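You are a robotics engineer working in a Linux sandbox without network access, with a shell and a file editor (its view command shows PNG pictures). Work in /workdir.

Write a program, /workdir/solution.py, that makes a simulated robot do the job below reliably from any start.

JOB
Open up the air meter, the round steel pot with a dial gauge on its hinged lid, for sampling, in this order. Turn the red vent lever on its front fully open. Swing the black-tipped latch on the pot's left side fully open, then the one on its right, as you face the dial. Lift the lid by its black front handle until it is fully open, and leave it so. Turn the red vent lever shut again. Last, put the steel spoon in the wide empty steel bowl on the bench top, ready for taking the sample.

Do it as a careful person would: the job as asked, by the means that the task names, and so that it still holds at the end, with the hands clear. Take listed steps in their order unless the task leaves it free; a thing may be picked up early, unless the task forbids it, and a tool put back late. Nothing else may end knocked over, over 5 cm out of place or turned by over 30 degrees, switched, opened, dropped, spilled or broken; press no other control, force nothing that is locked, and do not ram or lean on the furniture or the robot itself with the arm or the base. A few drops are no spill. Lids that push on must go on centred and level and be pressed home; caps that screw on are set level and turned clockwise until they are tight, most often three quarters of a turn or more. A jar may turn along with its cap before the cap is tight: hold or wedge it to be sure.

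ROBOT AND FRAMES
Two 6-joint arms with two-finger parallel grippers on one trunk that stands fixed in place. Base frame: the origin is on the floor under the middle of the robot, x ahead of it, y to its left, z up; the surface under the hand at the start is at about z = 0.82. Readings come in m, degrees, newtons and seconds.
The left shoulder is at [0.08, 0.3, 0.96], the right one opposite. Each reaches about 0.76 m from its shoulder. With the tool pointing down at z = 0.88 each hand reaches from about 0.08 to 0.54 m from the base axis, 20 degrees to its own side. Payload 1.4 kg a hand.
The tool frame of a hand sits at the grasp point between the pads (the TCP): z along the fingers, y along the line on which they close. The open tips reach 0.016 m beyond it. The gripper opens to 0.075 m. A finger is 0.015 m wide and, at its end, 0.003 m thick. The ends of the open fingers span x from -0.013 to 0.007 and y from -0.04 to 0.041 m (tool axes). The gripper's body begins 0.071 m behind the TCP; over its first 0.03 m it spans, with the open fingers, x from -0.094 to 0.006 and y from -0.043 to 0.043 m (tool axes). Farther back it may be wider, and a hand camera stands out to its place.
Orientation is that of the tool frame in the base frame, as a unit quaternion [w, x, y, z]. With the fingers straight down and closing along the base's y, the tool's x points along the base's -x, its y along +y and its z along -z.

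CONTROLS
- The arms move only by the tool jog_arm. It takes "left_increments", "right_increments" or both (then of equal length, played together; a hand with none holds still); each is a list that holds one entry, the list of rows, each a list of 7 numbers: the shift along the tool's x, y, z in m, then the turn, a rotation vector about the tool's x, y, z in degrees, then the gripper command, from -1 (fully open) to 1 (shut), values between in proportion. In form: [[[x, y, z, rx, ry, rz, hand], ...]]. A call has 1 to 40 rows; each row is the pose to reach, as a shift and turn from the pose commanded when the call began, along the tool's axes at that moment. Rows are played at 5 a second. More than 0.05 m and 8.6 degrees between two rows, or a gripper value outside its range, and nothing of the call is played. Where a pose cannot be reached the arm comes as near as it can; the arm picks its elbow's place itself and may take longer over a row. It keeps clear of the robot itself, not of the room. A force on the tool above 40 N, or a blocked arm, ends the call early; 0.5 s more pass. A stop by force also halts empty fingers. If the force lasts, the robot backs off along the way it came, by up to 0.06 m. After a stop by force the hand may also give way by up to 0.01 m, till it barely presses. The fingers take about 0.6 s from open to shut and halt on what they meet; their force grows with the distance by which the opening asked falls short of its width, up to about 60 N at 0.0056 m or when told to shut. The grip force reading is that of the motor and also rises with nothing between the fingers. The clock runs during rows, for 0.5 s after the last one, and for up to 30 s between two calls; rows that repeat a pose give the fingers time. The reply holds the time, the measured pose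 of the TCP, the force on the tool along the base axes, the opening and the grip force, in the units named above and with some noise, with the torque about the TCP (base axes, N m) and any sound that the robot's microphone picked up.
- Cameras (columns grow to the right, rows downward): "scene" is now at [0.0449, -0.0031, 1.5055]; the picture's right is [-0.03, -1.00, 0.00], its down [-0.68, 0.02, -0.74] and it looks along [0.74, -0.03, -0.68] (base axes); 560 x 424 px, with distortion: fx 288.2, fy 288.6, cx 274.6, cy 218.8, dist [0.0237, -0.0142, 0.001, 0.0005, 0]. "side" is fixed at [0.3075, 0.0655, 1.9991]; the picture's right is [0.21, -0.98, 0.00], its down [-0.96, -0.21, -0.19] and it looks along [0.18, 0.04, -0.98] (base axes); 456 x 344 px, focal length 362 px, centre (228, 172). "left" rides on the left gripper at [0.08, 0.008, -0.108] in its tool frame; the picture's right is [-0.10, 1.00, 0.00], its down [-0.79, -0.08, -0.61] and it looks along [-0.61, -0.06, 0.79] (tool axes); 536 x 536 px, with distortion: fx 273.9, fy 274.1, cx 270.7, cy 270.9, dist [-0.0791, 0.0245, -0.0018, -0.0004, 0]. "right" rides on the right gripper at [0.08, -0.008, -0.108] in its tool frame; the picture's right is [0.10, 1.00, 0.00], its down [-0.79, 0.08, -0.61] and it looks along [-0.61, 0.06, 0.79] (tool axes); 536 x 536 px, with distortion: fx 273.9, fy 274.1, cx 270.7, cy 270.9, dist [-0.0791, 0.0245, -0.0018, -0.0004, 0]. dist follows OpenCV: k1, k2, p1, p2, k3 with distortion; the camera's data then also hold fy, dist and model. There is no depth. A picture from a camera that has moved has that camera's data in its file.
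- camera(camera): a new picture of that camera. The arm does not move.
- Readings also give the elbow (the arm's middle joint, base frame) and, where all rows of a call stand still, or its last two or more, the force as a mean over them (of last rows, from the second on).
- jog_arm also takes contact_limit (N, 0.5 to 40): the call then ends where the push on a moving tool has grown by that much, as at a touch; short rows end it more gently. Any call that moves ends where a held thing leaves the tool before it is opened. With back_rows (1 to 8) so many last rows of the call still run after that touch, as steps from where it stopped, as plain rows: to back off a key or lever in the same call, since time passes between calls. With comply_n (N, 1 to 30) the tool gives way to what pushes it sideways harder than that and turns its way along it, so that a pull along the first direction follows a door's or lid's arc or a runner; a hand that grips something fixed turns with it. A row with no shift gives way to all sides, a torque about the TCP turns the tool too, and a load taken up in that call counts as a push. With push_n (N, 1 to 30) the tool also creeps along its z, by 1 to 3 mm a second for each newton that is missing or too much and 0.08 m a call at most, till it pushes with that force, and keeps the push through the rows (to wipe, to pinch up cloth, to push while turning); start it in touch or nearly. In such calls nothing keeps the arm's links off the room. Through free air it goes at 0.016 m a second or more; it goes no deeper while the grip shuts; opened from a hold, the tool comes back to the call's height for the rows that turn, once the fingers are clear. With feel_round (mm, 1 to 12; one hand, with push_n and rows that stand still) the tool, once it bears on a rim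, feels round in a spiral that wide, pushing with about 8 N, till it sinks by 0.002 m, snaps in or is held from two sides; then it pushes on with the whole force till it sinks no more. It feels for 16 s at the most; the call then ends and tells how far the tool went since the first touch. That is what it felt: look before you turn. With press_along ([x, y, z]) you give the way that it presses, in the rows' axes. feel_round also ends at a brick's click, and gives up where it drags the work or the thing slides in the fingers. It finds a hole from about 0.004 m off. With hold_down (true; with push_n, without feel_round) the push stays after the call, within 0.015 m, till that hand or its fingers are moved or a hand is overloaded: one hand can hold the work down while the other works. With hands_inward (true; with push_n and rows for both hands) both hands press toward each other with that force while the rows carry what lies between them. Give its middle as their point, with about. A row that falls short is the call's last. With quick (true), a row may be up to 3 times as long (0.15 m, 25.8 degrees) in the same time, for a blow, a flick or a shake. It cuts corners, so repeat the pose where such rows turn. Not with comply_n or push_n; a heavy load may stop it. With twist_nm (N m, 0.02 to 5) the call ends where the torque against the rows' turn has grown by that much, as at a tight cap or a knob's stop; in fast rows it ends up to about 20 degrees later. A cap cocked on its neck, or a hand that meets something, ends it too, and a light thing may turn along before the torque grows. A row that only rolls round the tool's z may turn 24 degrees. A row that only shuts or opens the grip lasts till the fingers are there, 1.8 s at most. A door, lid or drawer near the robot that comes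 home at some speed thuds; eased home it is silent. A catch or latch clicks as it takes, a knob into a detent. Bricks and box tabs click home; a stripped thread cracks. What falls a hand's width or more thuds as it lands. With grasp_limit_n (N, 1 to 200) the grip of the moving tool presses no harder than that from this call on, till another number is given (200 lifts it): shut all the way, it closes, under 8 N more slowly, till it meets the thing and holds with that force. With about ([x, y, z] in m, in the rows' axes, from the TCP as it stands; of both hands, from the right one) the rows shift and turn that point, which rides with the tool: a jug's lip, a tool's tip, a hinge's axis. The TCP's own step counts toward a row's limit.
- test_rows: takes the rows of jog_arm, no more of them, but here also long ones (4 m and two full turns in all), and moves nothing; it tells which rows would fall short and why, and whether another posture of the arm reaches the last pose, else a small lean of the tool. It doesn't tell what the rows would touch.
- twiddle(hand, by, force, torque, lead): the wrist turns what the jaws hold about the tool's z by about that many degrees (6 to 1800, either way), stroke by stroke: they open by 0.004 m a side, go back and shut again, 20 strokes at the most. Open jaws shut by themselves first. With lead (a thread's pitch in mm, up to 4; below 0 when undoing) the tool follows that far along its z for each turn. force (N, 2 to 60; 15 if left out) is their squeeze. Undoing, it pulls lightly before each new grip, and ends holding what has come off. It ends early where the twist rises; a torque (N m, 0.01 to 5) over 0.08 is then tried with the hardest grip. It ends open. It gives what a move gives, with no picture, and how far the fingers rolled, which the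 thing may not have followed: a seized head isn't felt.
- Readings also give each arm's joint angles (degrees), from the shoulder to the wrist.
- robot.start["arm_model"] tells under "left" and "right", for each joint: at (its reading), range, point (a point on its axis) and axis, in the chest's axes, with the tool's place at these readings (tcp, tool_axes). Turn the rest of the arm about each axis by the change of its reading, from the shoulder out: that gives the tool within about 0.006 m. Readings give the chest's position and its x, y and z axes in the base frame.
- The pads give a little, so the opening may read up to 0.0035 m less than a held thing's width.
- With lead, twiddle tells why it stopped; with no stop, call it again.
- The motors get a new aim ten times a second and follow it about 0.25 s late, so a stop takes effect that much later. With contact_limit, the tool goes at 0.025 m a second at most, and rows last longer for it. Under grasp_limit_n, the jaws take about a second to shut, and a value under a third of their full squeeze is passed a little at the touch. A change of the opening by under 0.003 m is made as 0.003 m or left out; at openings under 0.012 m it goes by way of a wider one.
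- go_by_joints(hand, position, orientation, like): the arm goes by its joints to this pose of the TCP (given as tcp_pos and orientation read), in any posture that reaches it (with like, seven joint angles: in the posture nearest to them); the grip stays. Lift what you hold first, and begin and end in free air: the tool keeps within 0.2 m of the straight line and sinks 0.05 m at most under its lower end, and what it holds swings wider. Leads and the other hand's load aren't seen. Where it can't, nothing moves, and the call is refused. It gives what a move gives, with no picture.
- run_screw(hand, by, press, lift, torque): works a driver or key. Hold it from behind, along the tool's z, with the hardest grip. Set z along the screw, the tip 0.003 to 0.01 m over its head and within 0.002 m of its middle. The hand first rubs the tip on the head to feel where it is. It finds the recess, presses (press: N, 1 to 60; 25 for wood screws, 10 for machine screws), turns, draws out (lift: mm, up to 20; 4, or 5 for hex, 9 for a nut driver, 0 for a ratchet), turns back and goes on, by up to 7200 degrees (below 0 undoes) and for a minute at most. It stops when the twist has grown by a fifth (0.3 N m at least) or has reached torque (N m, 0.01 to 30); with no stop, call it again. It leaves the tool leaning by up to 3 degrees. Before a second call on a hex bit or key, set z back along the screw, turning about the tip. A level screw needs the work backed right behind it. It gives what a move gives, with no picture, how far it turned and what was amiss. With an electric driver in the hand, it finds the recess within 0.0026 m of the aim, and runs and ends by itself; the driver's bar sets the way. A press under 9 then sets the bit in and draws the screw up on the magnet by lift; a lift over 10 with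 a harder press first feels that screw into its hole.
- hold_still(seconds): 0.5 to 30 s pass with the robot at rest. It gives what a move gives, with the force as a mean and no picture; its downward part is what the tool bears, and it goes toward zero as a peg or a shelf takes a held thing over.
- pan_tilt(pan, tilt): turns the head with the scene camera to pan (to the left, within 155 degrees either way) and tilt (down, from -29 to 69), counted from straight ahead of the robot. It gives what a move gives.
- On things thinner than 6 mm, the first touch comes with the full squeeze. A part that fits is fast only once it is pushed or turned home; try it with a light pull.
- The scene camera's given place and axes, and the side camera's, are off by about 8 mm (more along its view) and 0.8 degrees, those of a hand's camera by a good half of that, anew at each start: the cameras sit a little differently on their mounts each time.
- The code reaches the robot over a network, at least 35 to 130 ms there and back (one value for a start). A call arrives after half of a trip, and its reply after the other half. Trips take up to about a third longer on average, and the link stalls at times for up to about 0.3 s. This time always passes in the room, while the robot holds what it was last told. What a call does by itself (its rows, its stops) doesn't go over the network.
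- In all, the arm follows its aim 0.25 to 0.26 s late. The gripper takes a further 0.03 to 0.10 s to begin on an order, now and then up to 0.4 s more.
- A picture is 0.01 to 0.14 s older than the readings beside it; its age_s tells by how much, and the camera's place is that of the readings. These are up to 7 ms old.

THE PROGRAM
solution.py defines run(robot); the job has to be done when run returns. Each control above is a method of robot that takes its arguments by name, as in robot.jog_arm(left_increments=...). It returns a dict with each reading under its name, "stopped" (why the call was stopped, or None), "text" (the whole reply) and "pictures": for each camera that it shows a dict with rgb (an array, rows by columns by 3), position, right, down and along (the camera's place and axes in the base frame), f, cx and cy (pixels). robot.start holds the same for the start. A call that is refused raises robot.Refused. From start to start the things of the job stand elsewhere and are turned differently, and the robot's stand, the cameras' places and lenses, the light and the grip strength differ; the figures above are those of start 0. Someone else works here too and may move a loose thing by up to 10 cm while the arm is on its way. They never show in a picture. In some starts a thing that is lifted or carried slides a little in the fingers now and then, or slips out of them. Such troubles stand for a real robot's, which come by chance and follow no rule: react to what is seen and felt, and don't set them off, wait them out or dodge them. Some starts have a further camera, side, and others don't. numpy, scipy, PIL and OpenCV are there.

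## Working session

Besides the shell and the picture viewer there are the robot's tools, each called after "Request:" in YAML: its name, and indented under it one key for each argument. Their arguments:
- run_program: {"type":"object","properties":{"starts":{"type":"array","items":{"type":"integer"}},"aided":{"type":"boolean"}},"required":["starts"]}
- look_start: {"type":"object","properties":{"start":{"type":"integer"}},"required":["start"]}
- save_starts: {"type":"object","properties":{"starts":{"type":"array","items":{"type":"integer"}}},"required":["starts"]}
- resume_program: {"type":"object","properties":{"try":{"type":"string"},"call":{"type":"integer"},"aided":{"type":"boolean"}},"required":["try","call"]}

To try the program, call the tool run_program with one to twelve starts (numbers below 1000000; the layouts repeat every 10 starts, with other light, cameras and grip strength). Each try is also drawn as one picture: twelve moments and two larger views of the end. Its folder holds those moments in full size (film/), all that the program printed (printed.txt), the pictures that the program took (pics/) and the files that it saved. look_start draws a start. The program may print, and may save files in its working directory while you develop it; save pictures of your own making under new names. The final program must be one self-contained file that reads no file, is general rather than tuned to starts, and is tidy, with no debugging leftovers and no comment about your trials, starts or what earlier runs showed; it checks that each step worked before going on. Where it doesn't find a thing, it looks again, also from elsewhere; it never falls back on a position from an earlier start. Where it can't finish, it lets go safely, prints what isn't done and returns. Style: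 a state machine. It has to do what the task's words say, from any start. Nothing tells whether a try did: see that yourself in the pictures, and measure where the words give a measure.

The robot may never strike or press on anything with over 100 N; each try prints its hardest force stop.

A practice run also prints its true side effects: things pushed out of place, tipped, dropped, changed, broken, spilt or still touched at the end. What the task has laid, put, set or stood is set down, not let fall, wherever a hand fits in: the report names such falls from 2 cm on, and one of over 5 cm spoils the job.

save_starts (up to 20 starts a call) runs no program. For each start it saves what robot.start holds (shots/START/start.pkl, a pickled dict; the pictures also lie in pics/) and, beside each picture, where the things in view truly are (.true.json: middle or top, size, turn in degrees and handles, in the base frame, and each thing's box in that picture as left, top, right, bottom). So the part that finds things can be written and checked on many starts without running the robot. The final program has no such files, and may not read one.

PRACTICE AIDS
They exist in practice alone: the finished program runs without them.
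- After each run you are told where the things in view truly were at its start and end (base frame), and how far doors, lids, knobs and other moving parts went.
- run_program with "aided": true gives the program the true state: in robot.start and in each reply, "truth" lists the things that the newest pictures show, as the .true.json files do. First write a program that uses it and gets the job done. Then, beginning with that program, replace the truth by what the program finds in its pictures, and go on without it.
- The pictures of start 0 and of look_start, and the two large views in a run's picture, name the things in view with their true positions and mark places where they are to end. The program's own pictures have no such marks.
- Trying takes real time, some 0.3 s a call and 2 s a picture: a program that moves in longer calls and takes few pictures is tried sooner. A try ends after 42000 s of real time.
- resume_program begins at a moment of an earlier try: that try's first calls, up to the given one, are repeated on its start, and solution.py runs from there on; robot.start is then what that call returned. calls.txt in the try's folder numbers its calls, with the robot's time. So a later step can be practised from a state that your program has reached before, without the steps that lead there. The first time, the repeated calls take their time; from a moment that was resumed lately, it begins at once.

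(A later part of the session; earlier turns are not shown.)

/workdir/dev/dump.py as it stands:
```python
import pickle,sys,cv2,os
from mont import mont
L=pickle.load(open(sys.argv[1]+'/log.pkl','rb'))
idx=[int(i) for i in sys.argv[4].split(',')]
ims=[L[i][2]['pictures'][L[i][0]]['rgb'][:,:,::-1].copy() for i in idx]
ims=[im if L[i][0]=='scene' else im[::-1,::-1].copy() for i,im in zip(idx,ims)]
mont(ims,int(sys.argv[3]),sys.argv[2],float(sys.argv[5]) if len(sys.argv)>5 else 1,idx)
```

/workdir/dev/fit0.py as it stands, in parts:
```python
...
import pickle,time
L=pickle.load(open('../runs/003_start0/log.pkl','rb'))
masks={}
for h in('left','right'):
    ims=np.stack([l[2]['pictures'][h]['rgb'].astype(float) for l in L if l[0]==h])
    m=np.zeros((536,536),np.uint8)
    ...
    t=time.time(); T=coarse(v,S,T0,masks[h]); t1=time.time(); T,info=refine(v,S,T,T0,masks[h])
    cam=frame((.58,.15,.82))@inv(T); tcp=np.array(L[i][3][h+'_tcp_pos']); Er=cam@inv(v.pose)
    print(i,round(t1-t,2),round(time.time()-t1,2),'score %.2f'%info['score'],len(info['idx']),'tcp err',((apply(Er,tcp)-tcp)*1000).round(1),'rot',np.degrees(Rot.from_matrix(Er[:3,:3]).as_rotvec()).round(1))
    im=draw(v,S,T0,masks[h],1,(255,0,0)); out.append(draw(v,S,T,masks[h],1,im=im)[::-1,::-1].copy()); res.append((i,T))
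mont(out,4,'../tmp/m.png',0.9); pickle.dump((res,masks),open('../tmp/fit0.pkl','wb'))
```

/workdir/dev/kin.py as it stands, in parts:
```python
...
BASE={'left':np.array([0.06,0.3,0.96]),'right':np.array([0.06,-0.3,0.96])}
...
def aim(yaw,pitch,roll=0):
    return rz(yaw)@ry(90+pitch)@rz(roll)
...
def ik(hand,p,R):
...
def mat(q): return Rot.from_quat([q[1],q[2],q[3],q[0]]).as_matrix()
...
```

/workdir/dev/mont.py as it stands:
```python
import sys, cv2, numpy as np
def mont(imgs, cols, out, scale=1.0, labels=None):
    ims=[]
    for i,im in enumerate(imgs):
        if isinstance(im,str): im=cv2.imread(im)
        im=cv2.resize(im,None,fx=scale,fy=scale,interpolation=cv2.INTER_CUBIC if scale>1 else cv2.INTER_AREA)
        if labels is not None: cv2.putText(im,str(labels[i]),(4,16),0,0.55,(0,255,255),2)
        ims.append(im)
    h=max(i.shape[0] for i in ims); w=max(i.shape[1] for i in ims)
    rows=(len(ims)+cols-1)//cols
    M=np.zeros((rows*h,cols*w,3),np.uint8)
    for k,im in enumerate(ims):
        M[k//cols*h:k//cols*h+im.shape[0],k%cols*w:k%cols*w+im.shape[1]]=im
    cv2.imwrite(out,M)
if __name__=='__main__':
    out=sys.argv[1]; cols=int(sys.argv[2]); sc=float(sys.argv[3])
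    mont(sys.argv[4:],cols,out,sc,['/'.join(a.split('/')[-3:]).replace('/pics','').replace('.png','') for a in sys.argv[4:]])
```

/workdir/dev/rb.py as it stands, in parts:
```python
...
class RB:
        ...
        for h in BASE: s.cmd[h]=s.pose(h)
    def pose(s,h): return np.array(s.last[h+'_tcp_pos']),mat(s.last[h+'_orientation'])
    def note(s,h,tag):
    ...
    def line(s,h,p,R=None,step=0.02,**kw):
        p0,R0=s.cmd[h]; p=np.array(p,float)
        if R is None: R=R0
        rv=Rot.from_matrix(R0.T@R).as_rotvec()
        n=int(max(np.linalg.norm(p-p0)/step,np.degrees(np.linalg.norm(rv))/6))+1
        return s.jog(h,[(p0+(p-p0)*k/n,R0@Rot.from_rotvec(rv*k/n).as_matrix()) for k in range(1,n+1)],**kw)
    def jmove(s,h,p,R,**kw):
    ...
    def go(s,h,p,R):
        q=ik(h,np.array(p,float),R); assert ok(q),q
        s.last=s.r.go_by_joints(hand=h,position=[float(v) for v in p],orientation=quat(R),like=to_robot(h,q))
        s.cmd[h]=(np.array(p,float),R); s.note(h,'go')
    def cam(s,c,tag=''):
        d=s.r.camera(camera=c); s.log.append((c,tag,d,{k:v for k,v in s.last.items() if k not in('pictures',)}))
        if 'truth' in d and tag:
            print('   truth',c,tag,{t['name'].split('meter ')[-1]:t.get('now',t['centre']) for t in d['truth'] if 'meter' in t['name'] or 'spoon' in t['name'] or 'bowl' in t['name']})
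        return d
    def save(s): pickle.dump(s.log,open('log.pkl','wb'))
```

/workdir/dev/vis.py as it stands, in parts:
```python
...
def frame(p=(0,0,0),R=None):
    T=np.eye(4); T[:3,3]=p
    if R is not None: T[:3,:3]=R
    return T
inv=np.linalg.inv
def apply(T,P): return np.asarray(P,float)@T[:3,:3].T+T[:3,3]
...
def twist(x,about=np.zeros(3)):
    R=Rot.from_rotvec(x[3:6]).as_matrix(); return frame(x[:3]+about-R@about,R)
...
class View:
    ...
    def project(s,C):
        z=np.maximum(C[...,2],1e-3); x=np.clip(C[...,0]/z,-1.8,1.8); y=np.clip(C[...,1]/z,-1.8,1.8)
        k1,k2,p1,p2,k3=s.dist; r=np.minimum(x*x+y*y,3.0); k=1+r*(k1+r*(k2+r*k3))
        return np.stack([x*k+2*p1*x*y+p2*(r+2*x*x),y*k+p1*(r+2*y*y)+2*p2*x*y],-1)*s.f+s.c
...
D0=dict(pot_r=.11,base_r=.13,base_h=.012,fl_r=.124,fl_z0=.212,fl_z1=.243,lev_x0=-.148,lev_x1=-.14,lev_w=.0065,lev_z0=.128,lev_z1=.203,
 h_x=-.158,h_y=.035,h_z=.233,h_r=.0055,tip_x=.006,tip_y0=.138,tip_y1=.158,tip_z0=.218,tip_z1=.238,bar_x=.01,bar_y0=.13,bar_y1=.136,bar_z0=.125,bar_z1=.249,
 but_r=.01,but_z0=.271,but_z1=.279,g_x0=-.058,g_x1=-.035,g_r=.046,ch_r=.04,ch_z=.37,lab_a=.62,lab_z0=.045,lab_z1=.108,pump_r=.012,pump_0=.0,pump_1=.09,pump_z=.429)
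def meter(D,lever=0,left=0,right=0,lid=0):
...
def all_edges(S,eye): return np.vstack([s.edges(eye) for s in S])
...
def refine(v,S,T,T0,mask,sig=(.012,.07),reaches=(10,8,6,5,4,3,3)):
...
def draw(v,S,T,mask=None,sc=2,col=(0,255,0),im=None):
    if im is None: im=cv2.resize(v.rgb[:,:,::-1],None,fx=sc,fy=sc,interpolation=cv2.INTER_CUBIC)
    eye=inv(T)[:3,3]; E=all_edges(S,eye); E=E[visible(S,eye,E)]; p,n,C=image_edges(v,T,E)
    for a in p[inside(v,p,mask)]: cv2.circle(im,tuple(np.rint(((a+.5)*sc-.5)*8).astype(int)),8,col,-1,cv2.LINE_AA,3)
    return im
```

View /workdir/tmp/m.png

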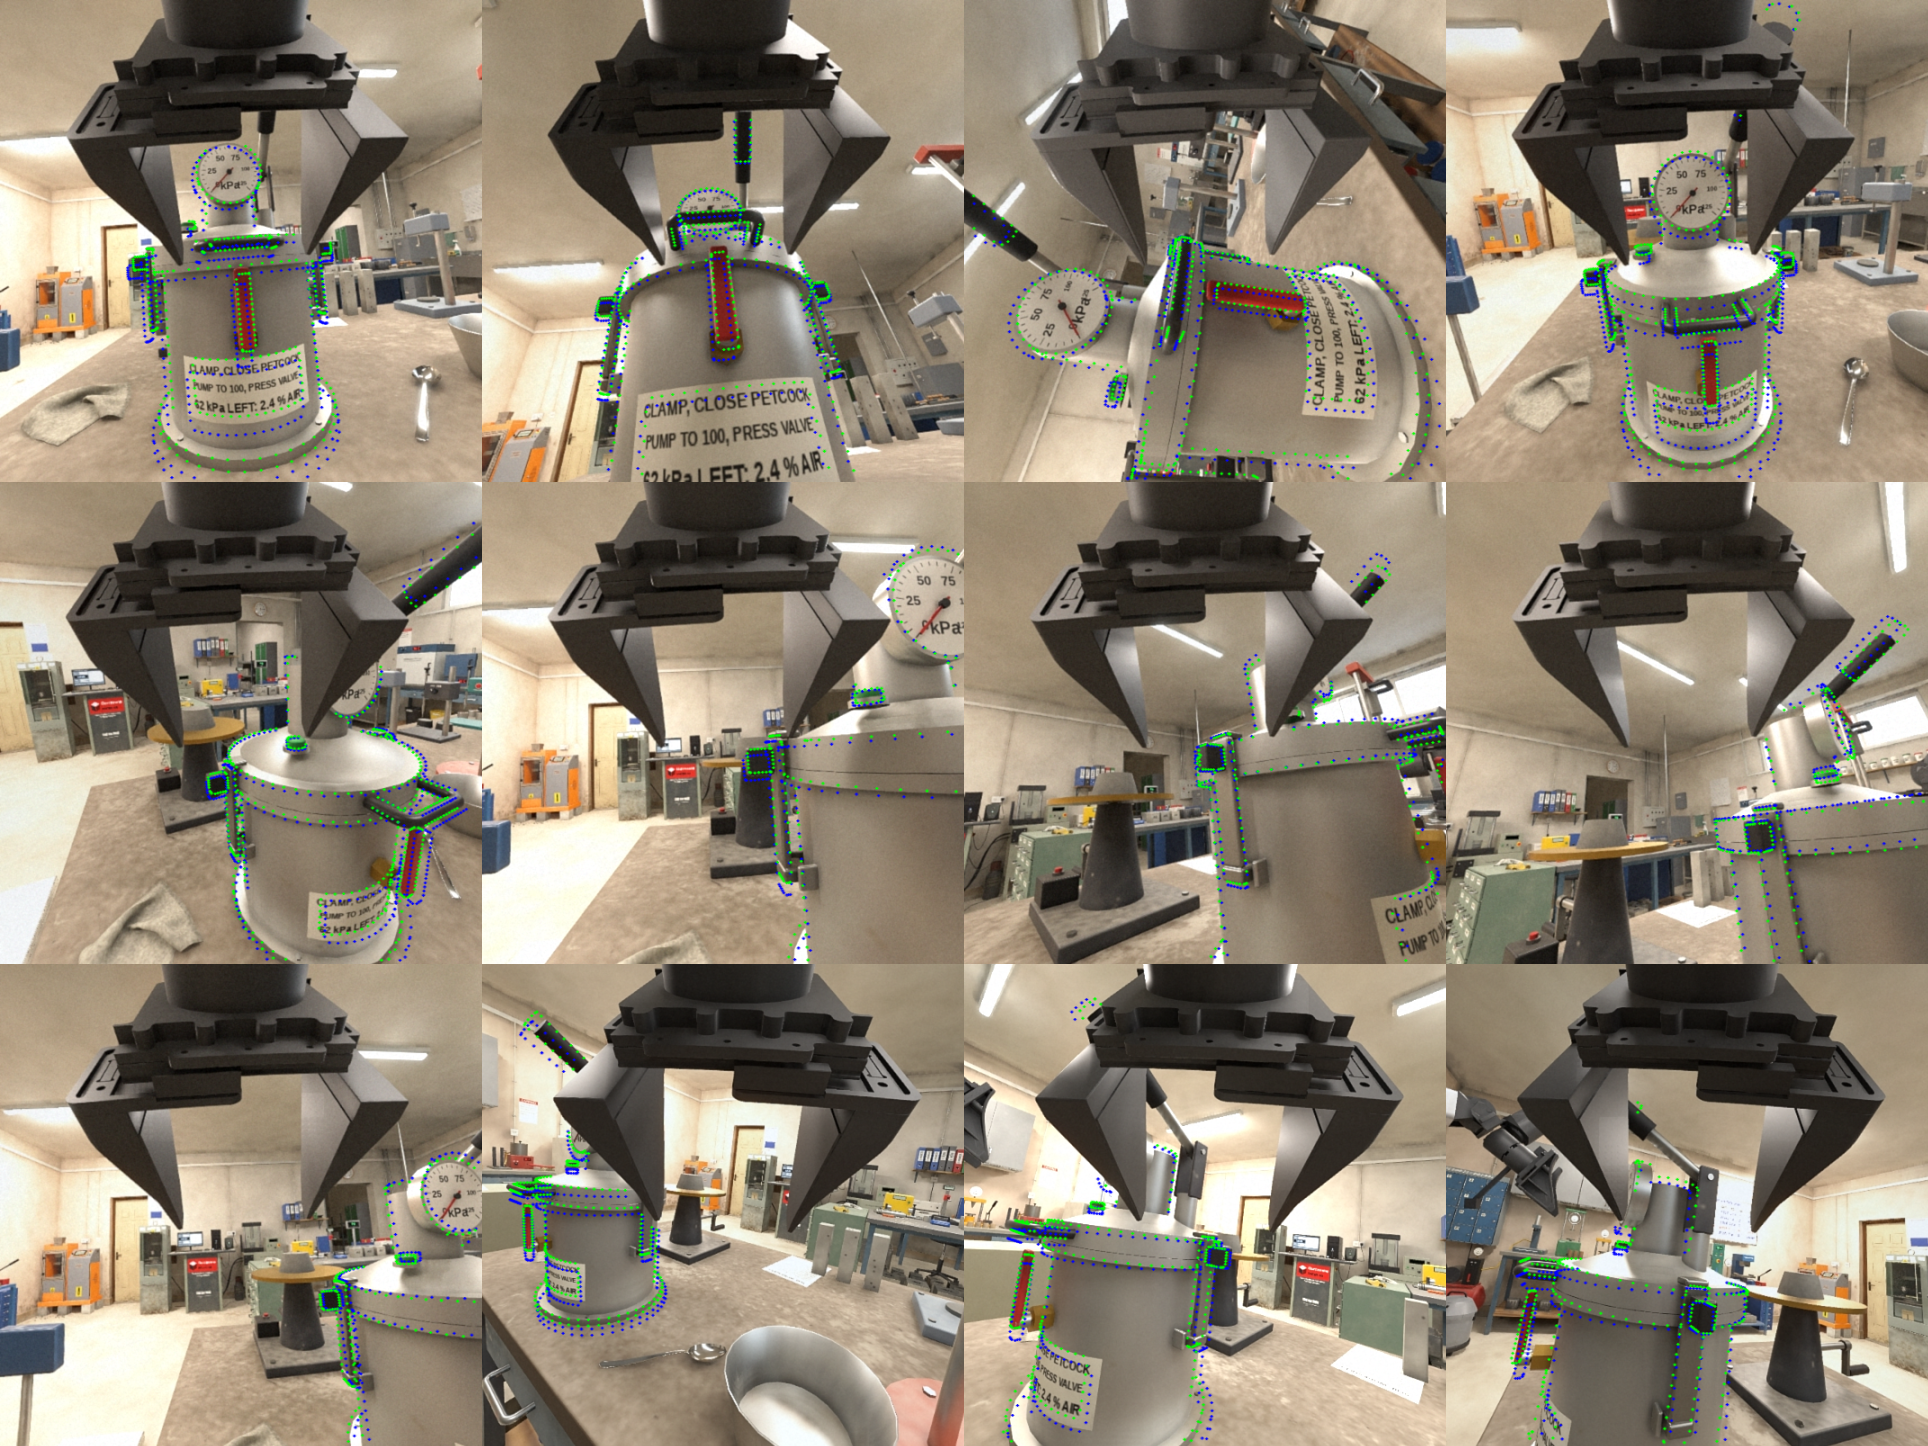

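```bash
cd /workdir/dev; cat > ba.py <<'E'
from vis import *
from mont import mont
import pickle,time
L=pickle.load(open('../runs/003_start0/log.pkl','rb')); res,masks=pickle.load(open('../tmp/fit0.pkl','rb'))
D=dict(D0); D.update(h_y=.04,lab_a=.7,lab_z0=.04,lab_z1=.105,base_r=.125,pump_0=-.02,pump_1=.075,pot_r=.108,fl_r=.122,lev_z0=.13,lev_z1=.205,lev_w=.006)
K=list(D); V=[View(L[i][2]['pictures'][L[i][0]]) for i,_ in res]; Ts=[T for _,T in res]
def anchors(D): return np.array([D['h_x']+.158,D['h_z']-.233,(D['lev_x0']+D['lev_x1'])/2+.144,(D['tip_z0']+D['tip_z1'])/2-.228,D['but_z1']-.279])/.0001
Di=dict(D)
for it,reach in enumerate([8,8,6,6,5,4,4,3,3,3,3]):
    S=meter(D); Ss=[meter({**D,k:D[k]+1e-5}) for k in K]; n=len(K); N=n+6*len(V); H=np.zeros((N,N)); g=np.zeros(N); sc=[]
    for j,v in enumerate(V):
        T0=inv(v.pose)@frame((.58,.15,.82)); Ts[j],I=refine(v,S,Ts[j],T0,masks[L[res[j][0]][0]],reaches=(reach,)); T=Ts[j]; eye=inv(T)[:3,3]
        f=lambda S,T:((v.project(apply(T,all_edges(S,eye)[I['idx'],:3]))-I['q'])*I['n']).sum(1)
        r=f(S,T); J=np.zeros((len(r),N))
        for a,s in enumerate(Ss): J[:,a]=(f(s,T)-r)/1e-5
        for a in range(6): J[:,n+6*j+a]=(f(S,twist(1e-5*np.eye(6)[a])@T)-r)/1e-5
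        w=I['w']/(1+(r/(reach/3))**2)**2; H+=J.T@(J*w[:,None]); g+=J.T@(w*r); sc.append(I['score'])
        H[n+6*j:n+6*j+6,n+6*j:n+6*j+6]+=np.diag(np.repeat([.01,.05],3)**-2.)
    r=anchors(D); J=np.zeros((len(r),N))
    for a,k in enumerate(K): J[:,a]=(anchors({**D,k:D[k]+1e-5})-r)/1e-5; s=.05 if k=='lab_a' else .004; H[a,a]+=s**-2; g[a]+=(D[k]-Di[k])/s**2
    H+=J.T@J; g+=J.T@r; x=-np.linalg.solve(H,g)
    for a,k in enumerate(K): D[k]+=x[a]
    for j in range(len(V)): Ts[j]=twist(x[n+6*j:n+6*j+6])@Ts[j]
    print(it,np.round(sc,2))
print({k:round(float(v),4) for k,v in D.items()}); pickle.dump((D,[(i,T) for (i,_),T in zip(res,Ts)]),open('../tmp/D.pkl','wb'))
out=[]
for (i,_),v,T in zip(res,V,Ts):
    h=L[i][0]; cam=frame((.58,.15,.82))@inv(T); tcp=np.array(L[i][3][h+'_tcp_pos']); Er=cam@inv(v.pose); R=mat(L[i][3][h+'_orientation'])
    print(i,'tcp err',((apply(Er,tcp)-tcp)*1000).round(1),'rot',np.degrees(Rot.from_matrix(Er[:3,:3]).as_rotvec()).round(1),'in tool',(R.T@(apply(Er,tcp)-tcp)*1000).round(1),(R.T@np.degrees(Rot.from_matrix(Er[:3,:3]).as_rotvec())).round(1))
    if i in(1,3,5): out.append(draw(v,meter(D),T,masks[h],2)[::-1,::-1][250:,{1:250,3:330,5:430}[i]:][:,:640].copy())
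mont(out,3,'../tmp/m.png')
E
python3 ba.py
```

```text
0 [0.55 0.51 0.39 0.47 0.54 0.51 0.43 0.42 0.58 0.64 0.46 0.43]
1 [0.71 0.72 0.47 0.68 0.62 0.62 0.57 0.55 0.68 0.76 0.7  0.54]
2 [0.77 0.83 0.66 0.72 0.7  0.68 0.68 0.68 0.7  0.79 0.78 0.63]
3 [0.78 0.81 0.67 0.73 0.71 0.71 0.7  0.71 0.71 0.83 0.77 0.65]
4 [0.79 0.81 0.68 0.73 0.73 0.75 0.7  0.73 0.72 0.84 0.78 0.68]
5 [0.82 0.8  0.72 0.75 0.74 0.75 0.71 0.74 0.75 0.84 0.78 0.69]
6 [0.81 0.8  0.73 0.75 0.74 0.76 0.7  0.75 0.74 0.84 0.78 0.7 ]
7 [0.82 0.79 0.74 0.75 0.74 0.77 0.72 0.78 0.77 0.85 0.78 0.7 ]
8 [0.81 0.79 0.74 0.76 0.73 0.77 0.72 0.78 0.77 0.85 0.78 0.71]
9 [0.81 0.79 0.74 0.75 0.73 0.77 0.72 0.78 0.77 0.85 0.78 0.7 ]
10 [0.81 0.79 0.74 0.75 0.73 0.77 0.72 0.78 0.77 0.85 0.78 0.7 ]
{'pot_r': 0.1095, 'base_r': 0.1245, 'base_h': 0.0125, 'fl_r': 0.1243, 'fl_z0': 0.2111, 'fl_z1': 0.246, 'lev_x0': -0.1467, 'lev_x1': -0.1414, 'lev_w': 0.0074, 'lev_z0': 0.1324, 'lev_z1': 0.211, 'h_x': -0.158, 'h_y': 0.0391, 'h_z': 0.2329, 'h_r': 0.004, 'tip_x': 0.007, 'tip_y0': 0.1365, 'tip_y1': 0.1577, 'tip_z0': 0.217, 'tip_z1': 0.239, 'bar_x': 0.0112, 'bar_y0': 0.1288, 'bar_y1': 0.1347, 'bar_z0': 0.1259, 'bar_z1': 0.2474, 'but_r': 0.0103, 'but_z0': 0.2728, 'but_z1': 0.279, 'g_x0': -0.0548, 'g_x1': -0.035, 'g_r': 0.0454, 'ch_r': 0.0398, 'ch_z': 0.3715, 'lab_a': 0.7319, 'lab_z0': 0.0412, 'lab_z1': 0.1116, 'pump_r': 0.0121, 'pump_0': -0.0235, 'pump_1': 0.0778, 'pump_z': 0.4296}
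1 tcp err [-7.   5.  -5.6] rot [-0.4  1.1 -0.1] in tool [ 8.4  5.  -3.2] [ 0.3  1.1 -0.3]
2 tcp err [-0.7  5.  -6.2] rot [ 0.1  0.2 -1. ] in tool [ 6.1  5.  -0.8] [1.  0.2 0.1]
3 tcp err [0.4 6.7 2.1] rot [-0.   0.2 -0.9] in tool [6.3 3.2 0.1] [ 0.4 -0.8  0.1]
4 tcp err [-8.8  3.1 -2.6] rot [-0.8  1.2  0.1] in tool [ 8.4  3.1 -3.7] [ 0.6  1.2 -0.6]
5 tcp err [-6.4  4.9 -0.4] rot [-1.5  0.5  0.3] in tool [ 6.1  2.5 -4.6] [ 1.   0.  -1.3]
6 tcp err [-7.8  5.2 -4.1] rot [-1.3  0.8  0.1] in tool [ 7.5  5.2 -4.6] [ 0.6  0.8 -1.2]
7 tcp err [-3.7  5.8 -2.1] rot [-1.8  0.6 -0.2] in tool [ 4.2  2.1 -5.4] [ 0.8 -0.7 -1.6]
8 tcp err [-2.2  5.  -2.9] rot [-2.1  0.4 -0.2] in tool [ 4.2  2.  -4.2] [ 0.6 -1.2 -1.7]
9 tcp err [-5.3  1.6 -1.9] rot [-1.6  0.2 -0.4] in tool [ 4.3  1.6 -3.6] [ 1.1  0.2 -1.2]
10 tcp err [-4.3  0.3  2. ] rot [-2.2 -0.5 -0.5] in tool [ 1.2  2.4 -4. ] [ 1.9  0.6 -1.2]
11 tcp err [-2.3  2.4  0.1] rot [-2.  -0.8 -0.6] in tool [ 0.2  3.3 -0.5] [ 1.5  0.5 -1.5]
12 tcp err [-3.   5.1 -1.9] rot [-1.8 -1.2 -0.8] in tool [0.3 4.9 3.8] [ 1.5  1.1 -1.4]
```

View /workdir/tmp/m.png

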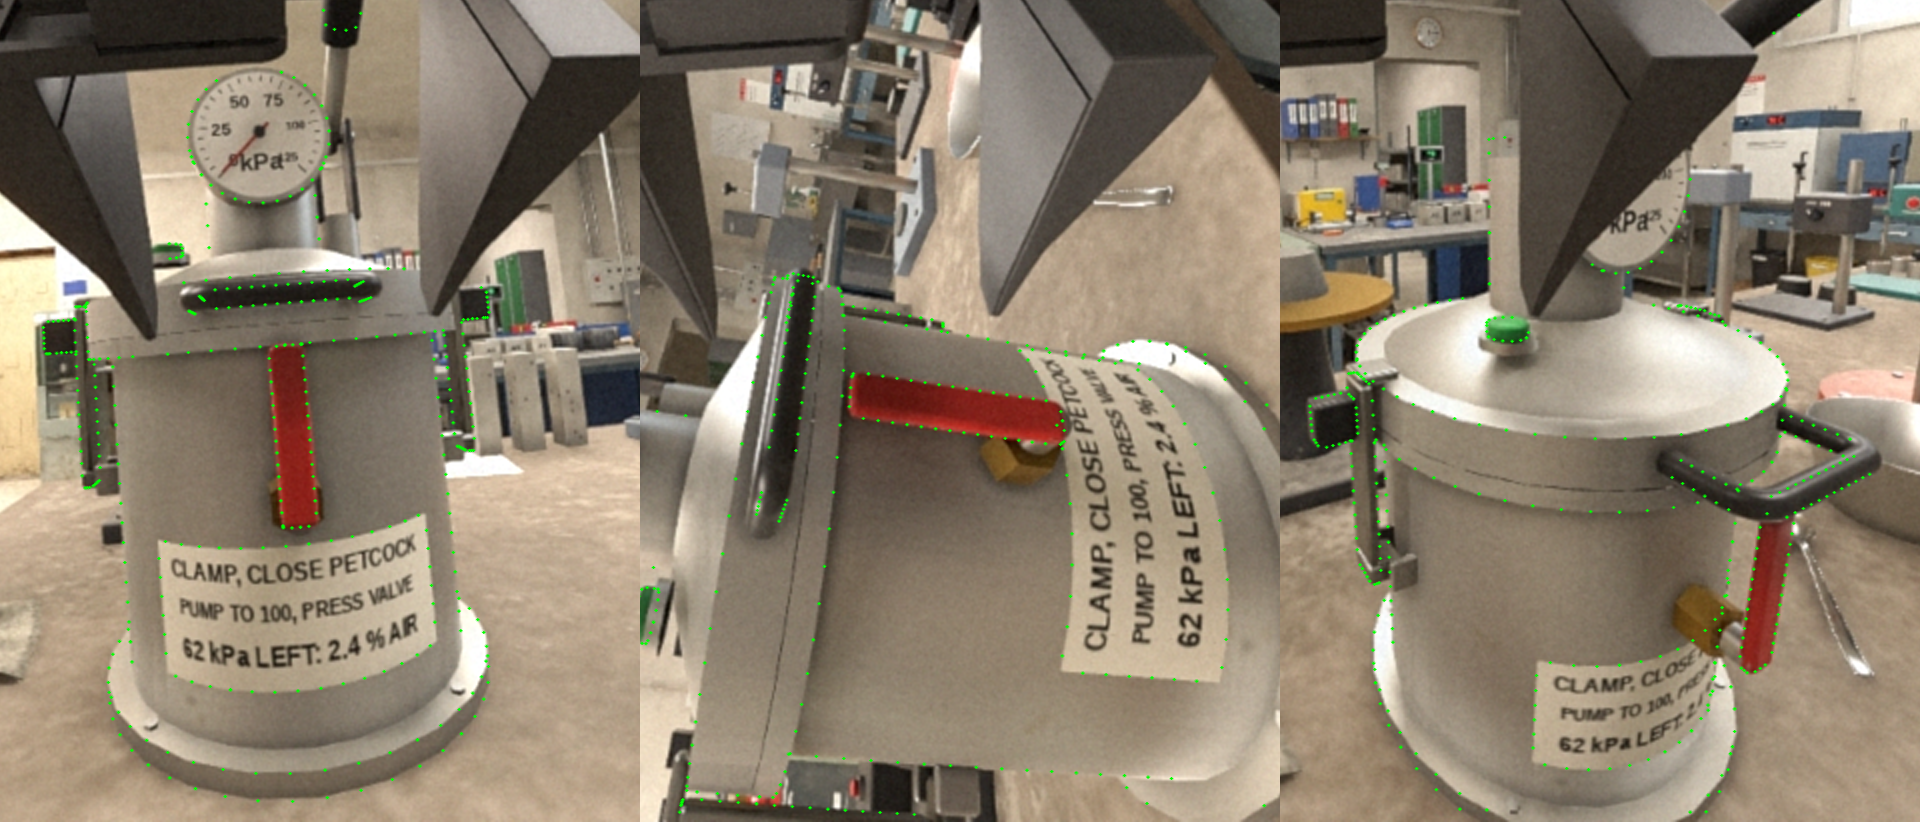

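```bash
cd /workdir; cat > solution.py <<'E'
import sys
sys.path.insert(0,'/workdir/dev')
from rb import *
def run(robot):
    b=RB(robot)
    try:
        b.line('left',[0.30,0.3,1.0]); b.go('left',[0.33,0.3,1.1],aim(0,45))
        b.line('right',[0.36,-0.3,1.0]); b.go('right',[0.33,-0.3,1.1],aim(0,45))
        b.jmove('right',[0.27,-0.06,1.15],aim(75,35))
        b.jmove('left',[0.33,0.06,1.10],aim(-15,0,0)); b.cam('right')
        b.line('left',[0.33,0.06,1.10],grip=1); b.cam('right'); b.cam('left')
        b.jmove('left',[0.33,0.08,1.14],aim(-15,0,90)); b.cam('right')
        b.line('left',[0.33,0.08,1.14],grip=0); b.cam('right'); b.cam('left')
        b.line('left',[0.33,0.08,1.14],grip=-1); b.cam('right')
        b.jmove('right',[0.36,-0.3,1.05],aim(0,60))
        b.jmove('left',[0.43,0.33,0.9],aim(0,90,0),grip=1)
        b.line('left',[0.43,0.33,0.86])
        b.line('left',[0.43,0.33,0.81],step=0.004,contact_limit=6)
        b.line('left',b.cmd['left'][0]); b.cam('left')
        b.line('left',b.cmd['left'][0]+[0,0,0.03])
        b.go('left',[0.43,0.33,0.86],aim(0,90,0))
        for z in (0.845,0.84,0.835,0.83,0.825,0.82,0.815,0.81,0.8):
            b.line('left',[0.43,0.33,z])
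        b.line('left',[0.43,0.33,0.9])
        print(robot.test_rows(left_increments=[[[0,0,-0.01,0,0,0,1],[0,0,-0.6,0,0,0,1]]]))
    finally: b.save()
E
cd dev; python3 -c "
from kin import *
for h,p,a in [('right',(0.27,-0.06,1.15),(75,35,0)),('left',(0.33,0.06,1.10),(-15,0,0)),('left',(0.33,0.08,1.14),(-15,0,90))]: print(np.degrees(ik(h,np.array(p),aim(*a))))
import pickle
from vis import *
for s in range(0,20,2):
  d=pickle.load(open(f'../shots/{s}/start.pkl','rb'))
  o=[]
  for h in BASE:
    v=View(d['pictures'][h]); T=inv(frame(d[h+'_tcp_pos'],mat(d[h+'_orientation'])))@v.pose; o+=[T[:3,3],T[:3,2].round(2)]
  print(s,*o,v.f,v.c,v.dist[:2], d['pictures']['scene'].get('dist'))
"
```

```text
[ 36.225  -16.1934  92.2291  55.8929  30.8642 -24.7381]
[-60.9576 -25.8739 141.8884 -26.0145  45.9576   0.    ]
[-65.9414 -21.6197 140.4141 -28.7944  50.9414  90.    ]
0 [ 0.0794  0.0073 -0.1073] [-0.61 -0.06  0.79] [ 0.0798 -0.0076 -0.1081] [-0.61  0.06  0.79] [273.9 274.1] [270.2 270.4] [-0.0791  0.0245] [ 0.0237 -0.0142  0.001   0.0005  0.    ]
2 [ 0.0798  0.0074 -0.1075] [-0.61 -0.06  0.79] [ 0.0742 -0.0068 -0.1001] [-0.61  0.06  0.79] [273.9 274.1] [270.2 270.4] [-0.0791  0.0245] [ 0.0237 -0.0142  0.001   0.0005  0.    ]
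4 [ 0.0796  0.0073 -0.1071] [-0.61 -0.06  0.79] [ 0.0799 -0.0075 -0.1082] [-0.61  0.06  0.79] [273.9 274.1] [270.2 270.4] [-0.0791  0.0245] [ 0.0237 -0.0142  0.001   0.0005  0.    ]
6 [ 0.0796  0.0073 -0.1074] [-0.61 -0.06  0.79] [ 0.0803 -0.0075 -0.1081] [-0.61  0.06  0.79] [273.9 274.1] [270.2 270.4] [-0.0791  0.0245] [ 0.0237 -0.0142  0.001   0.0005  0.    ]
8 [ 0.0794  0.0075 -0.1074] [-0.61 -0.06  0.79] [ 0.0801 -0.0074 -0.1082] [-0.61  0.06  0.79] [273.9 274.1] [270.2 270.4] [-0.0791  0.0245] [ 0.0237 -0.0142  0.001   0.0005  0.    ]
10 [ 0.0797  0.007  -0.1073] [-0.61 -0.06  0.79] [ 0.0799 -0.0076 -0.1081] [-0.61  0.06  0.79] [273.9 274.1] [270.2 270.4] [-0.0791  0.0245] [ 0.0237 -0.0142  0.001   0.0005  0.    ]
12 [ 0.0798  0.0072 -0.1074] [-0.61 -0.06  0.79] [ 0.0795 -0.0076 -0.1081] [-0.61  0.06  0.79] [273.9 274.1] [270.2 270.4] [-0.0791  0.0245] [ 0.0237 -0.0142  0.001   0.0005  0.    ]
14 [ 0.0796  0.0072 -0.1074] [-0.61 -0.06  0.79] [ 0.08   -0.0072 -0.1083] [-0.61  0.06  0.79] [273.9 274.1] [270.2 270.4] [-0.0791  0.0245] [ 0.0237 -0.0142  0.001   0.0005  0.    ]
16 [ 0.0798  0.0071 -0.1074] [-0.61 -0.06  0.79] [ 0.0801 -0.0076 -0.1078] [-0.61  0.06  0.79] [273.9 274.1] [270.2 270.4] [-0.0791  0.0245] [ 0.0237 -0.0142  0.001   0.0005  0.    ]
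18 [ 0.0798  0.0071 -0.1075] [-0.61 -0.06  0.79] [ 0.0797 -0.0076 -0.1081] [-0.61  0.06  0.79] [273.9 274.1] [270.2 270.4] [-0.0791  0.0245] [ 0.0237 -0.0142  0.001   0.0005  0.    ]
```

Request:
run_program:
  starts: [0]

```text
start 0: the program ran to its end; ended at 44 s after 36 calls; force stops 3, the hardest at 87 N; side effects: none; picture: runs/004_start0/film.png
truly, at the start (base frame, m): air content meter petcock middle [0.437, 0.15, 0.983], turned to 0.0 degrees (shut 0.0, open 90.0); air content meter left clamp middle [0.58, 0.284, 1.016], turned to 0.0 degrees (shut 0.0, open 60.0); air content meter right clamp middle [0.58, 0.016, 1.016], turned to 0.0 degrees (shut 0.0, open 60.0); air content meter lid middle [0.577, 0.148, 1.082], turned to -0.0 degrees (shut 0.0, open 80.0); sampling spoon middle [0.528, -0.1, 0.829], turned -44.0 degrees; weighing bowl middle [0.546, -0.292, 0.86], turned 170.0 degrees; island south second drawer middle [0.537, -0.4, 0.673], slid to 0.0 (shut 0.0, open 0.26); air content meter main valve button middle [0.54, 0.215, 1.095], slid to -0.0 (shut 0.0, open 0.004); rag middle [0.614, 0.41, 0.826], its own corners [[0.607, 0.46, 0.821], [0.527, 0.397, 0.821], [0.576, 0.335, 0.821], [0.706, 0.376, 0.821]], 68% lying open; porous stone middle [0.497, 0.13, 0.655], turned -131.0 degrees; porous stone middle [0.544, 0.207, 0.655], turned -23.0 degrees; island south first drawer middle [0.537, 0.15, 0.673], slid to 0.0 (shut 0.0, open 0.26); air content meter gauge needle middle [0.522, 0.155, 1.16], turned to -0.0 degrees (shut 0.0, open 270.0)
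truly, at the end (base frame, m): air content meter petcock middle [0.437, 0.15, 0.983], turned to 0.0 degrees (shut 0.0, open 90.0); air content meter left clamp middle [0.58, 0.284, 1.016], turned to 0.0 degrees (shut 0.0, open 60.0); air content meter right clamp middle [0.58, 0.016, 1.016], turned to 0.0 degrees (shut 0.0, open 60.0); air content meter lid middle [0.577, 0.148, 1.082], turned to -0.0 degrees (shut 0.0, open 80.0); sampling spoon middle [0.528, -0.1, 0.829], turned -44.0 degrees; weighing bowl middle [0.546, -0.292, 0.86], turned 170.0 degrees; air content meter main valve button middle [0.54, 0.215, 1.095], slid to -0.0 (shut 0.0, open 0.004); air content meter gauge needle middle [0.522, 0.155, 1.16], turned to -0.0 degrees (shut 0.0, open 270.0); air content meter pump lever middle [0.499, 0.09, 1.249], turned to -28.0 degrees (shut -28.0, open 0.0); rag middle [0.614, 0.41, 0.826], its own corners [[0.607, 0.46, 0.821], [0.527, 0.397, 0.821], [0.576, 0.335, 0.821], [0.706, 0.376, 0.821]], 68% lying open; drop-hammer tester hammer middle [0.581, -0.5, 1.305], slid to 0.299 (shut -0.045, open 0.3); island south first drawer middle [0.537, 0.15, 0.673], slid to 0.0 (shut 0.0, open 0.26); island south second drawer middle [0.537, -0.4, 0.673], slid to 0.0 (shut 0.0, open 0.26)
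truly, parts that move: air content meter petcock turns from 0 (shut) to 90 (open) degrees: 0 at the start, 0 to 0 on the way, 0 at the end; air content meter left clamp turns from 0 (shut) to 60 (open) degrees: 0 at the start, 0 to 0 on the way, 0 at the end; air content meter right clamp turns from 0 (shut) to 60 (open) degrees: 0 at the start, 0 to 0 on the way, 0 at the end; air content meter lid turns from 0 (shut) to 80 (open) degrees: -0 at the start, -0 to -0 on the way, -0 at the end; island south second drawer slides from 0 (shut) to 260 (open) mm: 0 at the start, 0 to 0 on the way, 0 at the end; air content meter main valve button slides from 0 (shut) to 4 (open) mm: -0 at the start, -0 to -0 on the way, -0 at the end; island south first drawer slides from 0 (shut) to 260 (open) mm: 0 at the start, 0 to 0 on the way, 0 at the end; air content meter gauge needle turns from 0 (shut) to 270 (open) degrees: -0 at the start, -0 to -0 on the way, -0 at the end
 hardest at 43 N
stopped in row 3 (left hand): the force on the tool changed by as much as was asked; the commanded pose now lies on the row's line, as far along as the tool got
jog left t 32.2 p [0.4521 0.1505 1.0797] err mm [0. 0. 0.] rot [0. 0. 0.] F [0.3, -0.1, -0.7] gap 0.0 stop None [] None
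jog left t 33.4 p [0.4525 0.1511 1.1014] err mm [ 0.4  0.6 -8.3] rot [0.2 1.1 0.1] F [-1.0, -1.0, -3.1] gap 0.0 stop None [] None
go left t 34.5 p [0.4729 0.1633 1.0821] err mm [  42.9 -166.7  222.1] rot [  8.6 -88.9 -71.8] F [2.0, 0.2, 0.4] gap 0.0 stop stopped (left hand): the force on the tool passed its limit at 87 N (the readings are from after the stop); the commanded pose is now the measured one [] None
jog left t 35.3 p [0.4794 0.1592 1.0834] err mm [  49.4 -170.8  238.4] rot [  9.1 -89.4 -71.5] F [-4.0, 1.7, 1.1] gap 0.0 stop None [] None
jog left t 36.1 p [0.4834 0.1559 1.0852] err mm [  53.4 -174.1  245.2] rot [  9.4 -90.  -71.4] F [-8.9, 4.7, 0.8] gap 0.0 stop None [] None
jog left t 37.0 p [0.4884 0.1523 1.0869] err mm [  58.4 -177.7  251.9] rot [  9.6 -90.6 -71.5] F [-5.6, 3.3, 0.8] gap 0.0 stop None [] None
jog left t 37.8 p [0.4925 0.1489 1.0885] err mm [  62.5 -181.1  258.5] rot [  9.7 -91.  -71.5] F [-9.1, 3.5, 1.6] gap 0.0 stop None [] None
jog left t 38.6 p [0.4968 0.1449 1.09  ] err mm [  66.8 -185.1  265. ] rot [  9.9 -91.4 -71.5] F [-7.8, 3.5, 0.2] gap 0.0 stop None [] None
jog left t 39.5 p [0.4999 0.1419 1.0911] err mm [  69.9 -188.1  271.1] rot [ 10.1 -91.6 -71.4] F [-6.6, 3.9, 1.3] gap 0.0 stop None [] None
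jog left t 40.3 p [0.5047 0.1376 1.0925] err mm [  74.7 -192.4  277.5] rot [ 10.2 -92.2 -71.5] F [-7.7, 4.5, 0.2] gap 0.0 stop None [] None
jog left t 41.1 p [0.5078 0.1352 1.0938] err mm [  77.8 -194.8  283.8] rot [ 10.3 -92.5 -71.4] F [-7.6, 3.0, 1.7] gap 0.0 stop None [] None
jog left t 42.0 p [0.517  0.1277 1.0956] err mm [  87.  -202.3  295.6] rot [ 10.2 -93.1 -71.7] F [-9.7, 3.8, 1.4] gap 0.0 stop None [] None
jog left t 43.6 p [0.4433 0.1875 1.0867] err mm [  13.3 -142.5  186.7] rot [  9.  -89.1 -71.2] F [4.4, -2.3, 1.0] gap 0.0 stop None [] None
{'stopped': None, 'text': 'left hand would fall short: row 2 (row 2: joint 6 at its end (1 is at the shoulder); short by 0.399 m and 0.0 degrees; no clear posture reaches the last pose from here)', 'left hand would fall short': 'row 2 (row 2: joint 6 at its end (1 is at the shoulder); short by 0.399 m and 0.0 degrees; no clear posture reaches the last pose from here)', 'pictures': {}}
```

```bash
cd /workdir; grep -v '^\(left\|right\|chest\|head\|time\)' runs/004_start0/printed.txt | cut -c1-330 | sed -n 5,20p; python3 dev/dump.py runs/004_start0 tmp/m.png 3 0,1,2,3,5,6
```

```text
jog right t 9.4 p [ 0.2706 -0.0612  1.1493] err mm [ 0.6 -1.2 -0.7] rot [-0.1  0.  -0.5] F [-1.4, -2.0, -3.4] gap 0.0751 stop None [] None
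jog left t 12.0 p [0.3292 0.0599 1.1023] err mm [-0.8 -0.1  2.3] rot [-0.3  0.   0. ] F [1.0, 1.1, 2.3] gap 0.0751 stop None [] None
jog left t 13.4 p [0.3293 0.0596 1.1012] err mm [-0.7 -0.4  1.2] rot [-0.2  0.   0. ] F [-0.5, 0.6, 1.0] gap 0.0 stop None [] None
jog left t 17.2 p [0.3307 0.0812 1.1372] err mm [ 0.7  1.2 -2.8] rot [-0.   0.3 -0.2] F [-0.5, 3.2, 0.7] gap 0.0 stop None [] None
jog left t 18.4 p [0.3307 0.0816 1.1381] err mm [ 0.7  1.6 -1.9] rot [ 0.3  0.  -0.1] F [0.6, 1.1, 0.8] gap 0.0381 stop None [] None
jog left t 19.8 p [0.3308 0.0816 1.1378] err mm [ 0.8  1.6 -2.2] rot [ 0.2  0.1 -0.1] F [-0.2, 1.4, -1.2] gap 0.0751 stop None [] None
jog right t 23.0 p [ 0.3612 -0.2983  1.053 ] err mm [1.2 1.7 3. ] rot [ 0.3 -0.9  0.7] F [1.5, 0.3, 2.3] gap 0.0751 stop None [] None
jog left t 26.8 p [0.4497 0.1121 1.0752] err mm [  19.7 -217.9  175.2] rot [ 22.3 -56.7 -64.6] F [-0.4, -1.4, 4.5] gap 0.0 stop stopped in row 16 (left hand): the force on the tool passed its limit at 43 N (the readings are from after the stop); the commanded pose is now the measured one [] None
stops so far: 1, the hardest at 43 N
stopped in row 16 (left hand): the force on the tool passed its limit at 43 N (the readings are from after the stop); the commanded pose is now the measured one
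jog left t 30.0 p [0.4519 0.1496 1.0775] err mm [  21.9 -180.4  217.5] rot [-13.4 -28.6 -27.7] F [-1.3, 1.3, 0.4] gap 0.0 stop stopped in row 13 (left hand): the force on the tool passed its limit at 40 N (the readings are from after the stop); the commanded pose is now the measured one [] None
stops so far: 2, the hardest at 43 N
stopped in row 13 (left hand): the force on the tool passed its limit at 40 N (the readings are from after the stop); the commanded pose is now the measured one
jog left t 31.3 p [0.4521 0.1505 1.0797] err mm [ 11.  -88.2 134.3] rot [-0.  -0.7  0.1] F [-0.9, 1.1, -1.5] gap 0.0 stop stopped in row 3 (left hand): the force on the tool changed by as much as was asked; the commanded pose now lies on the row's line, as far along as the tool got [] None
stops so far: 2, the hardest at 43 N
stopped in row 3 (left hand): the force on the tool changed by as much as was asked; the commanded pose now lies on the row's line, as far along as the tool got
```

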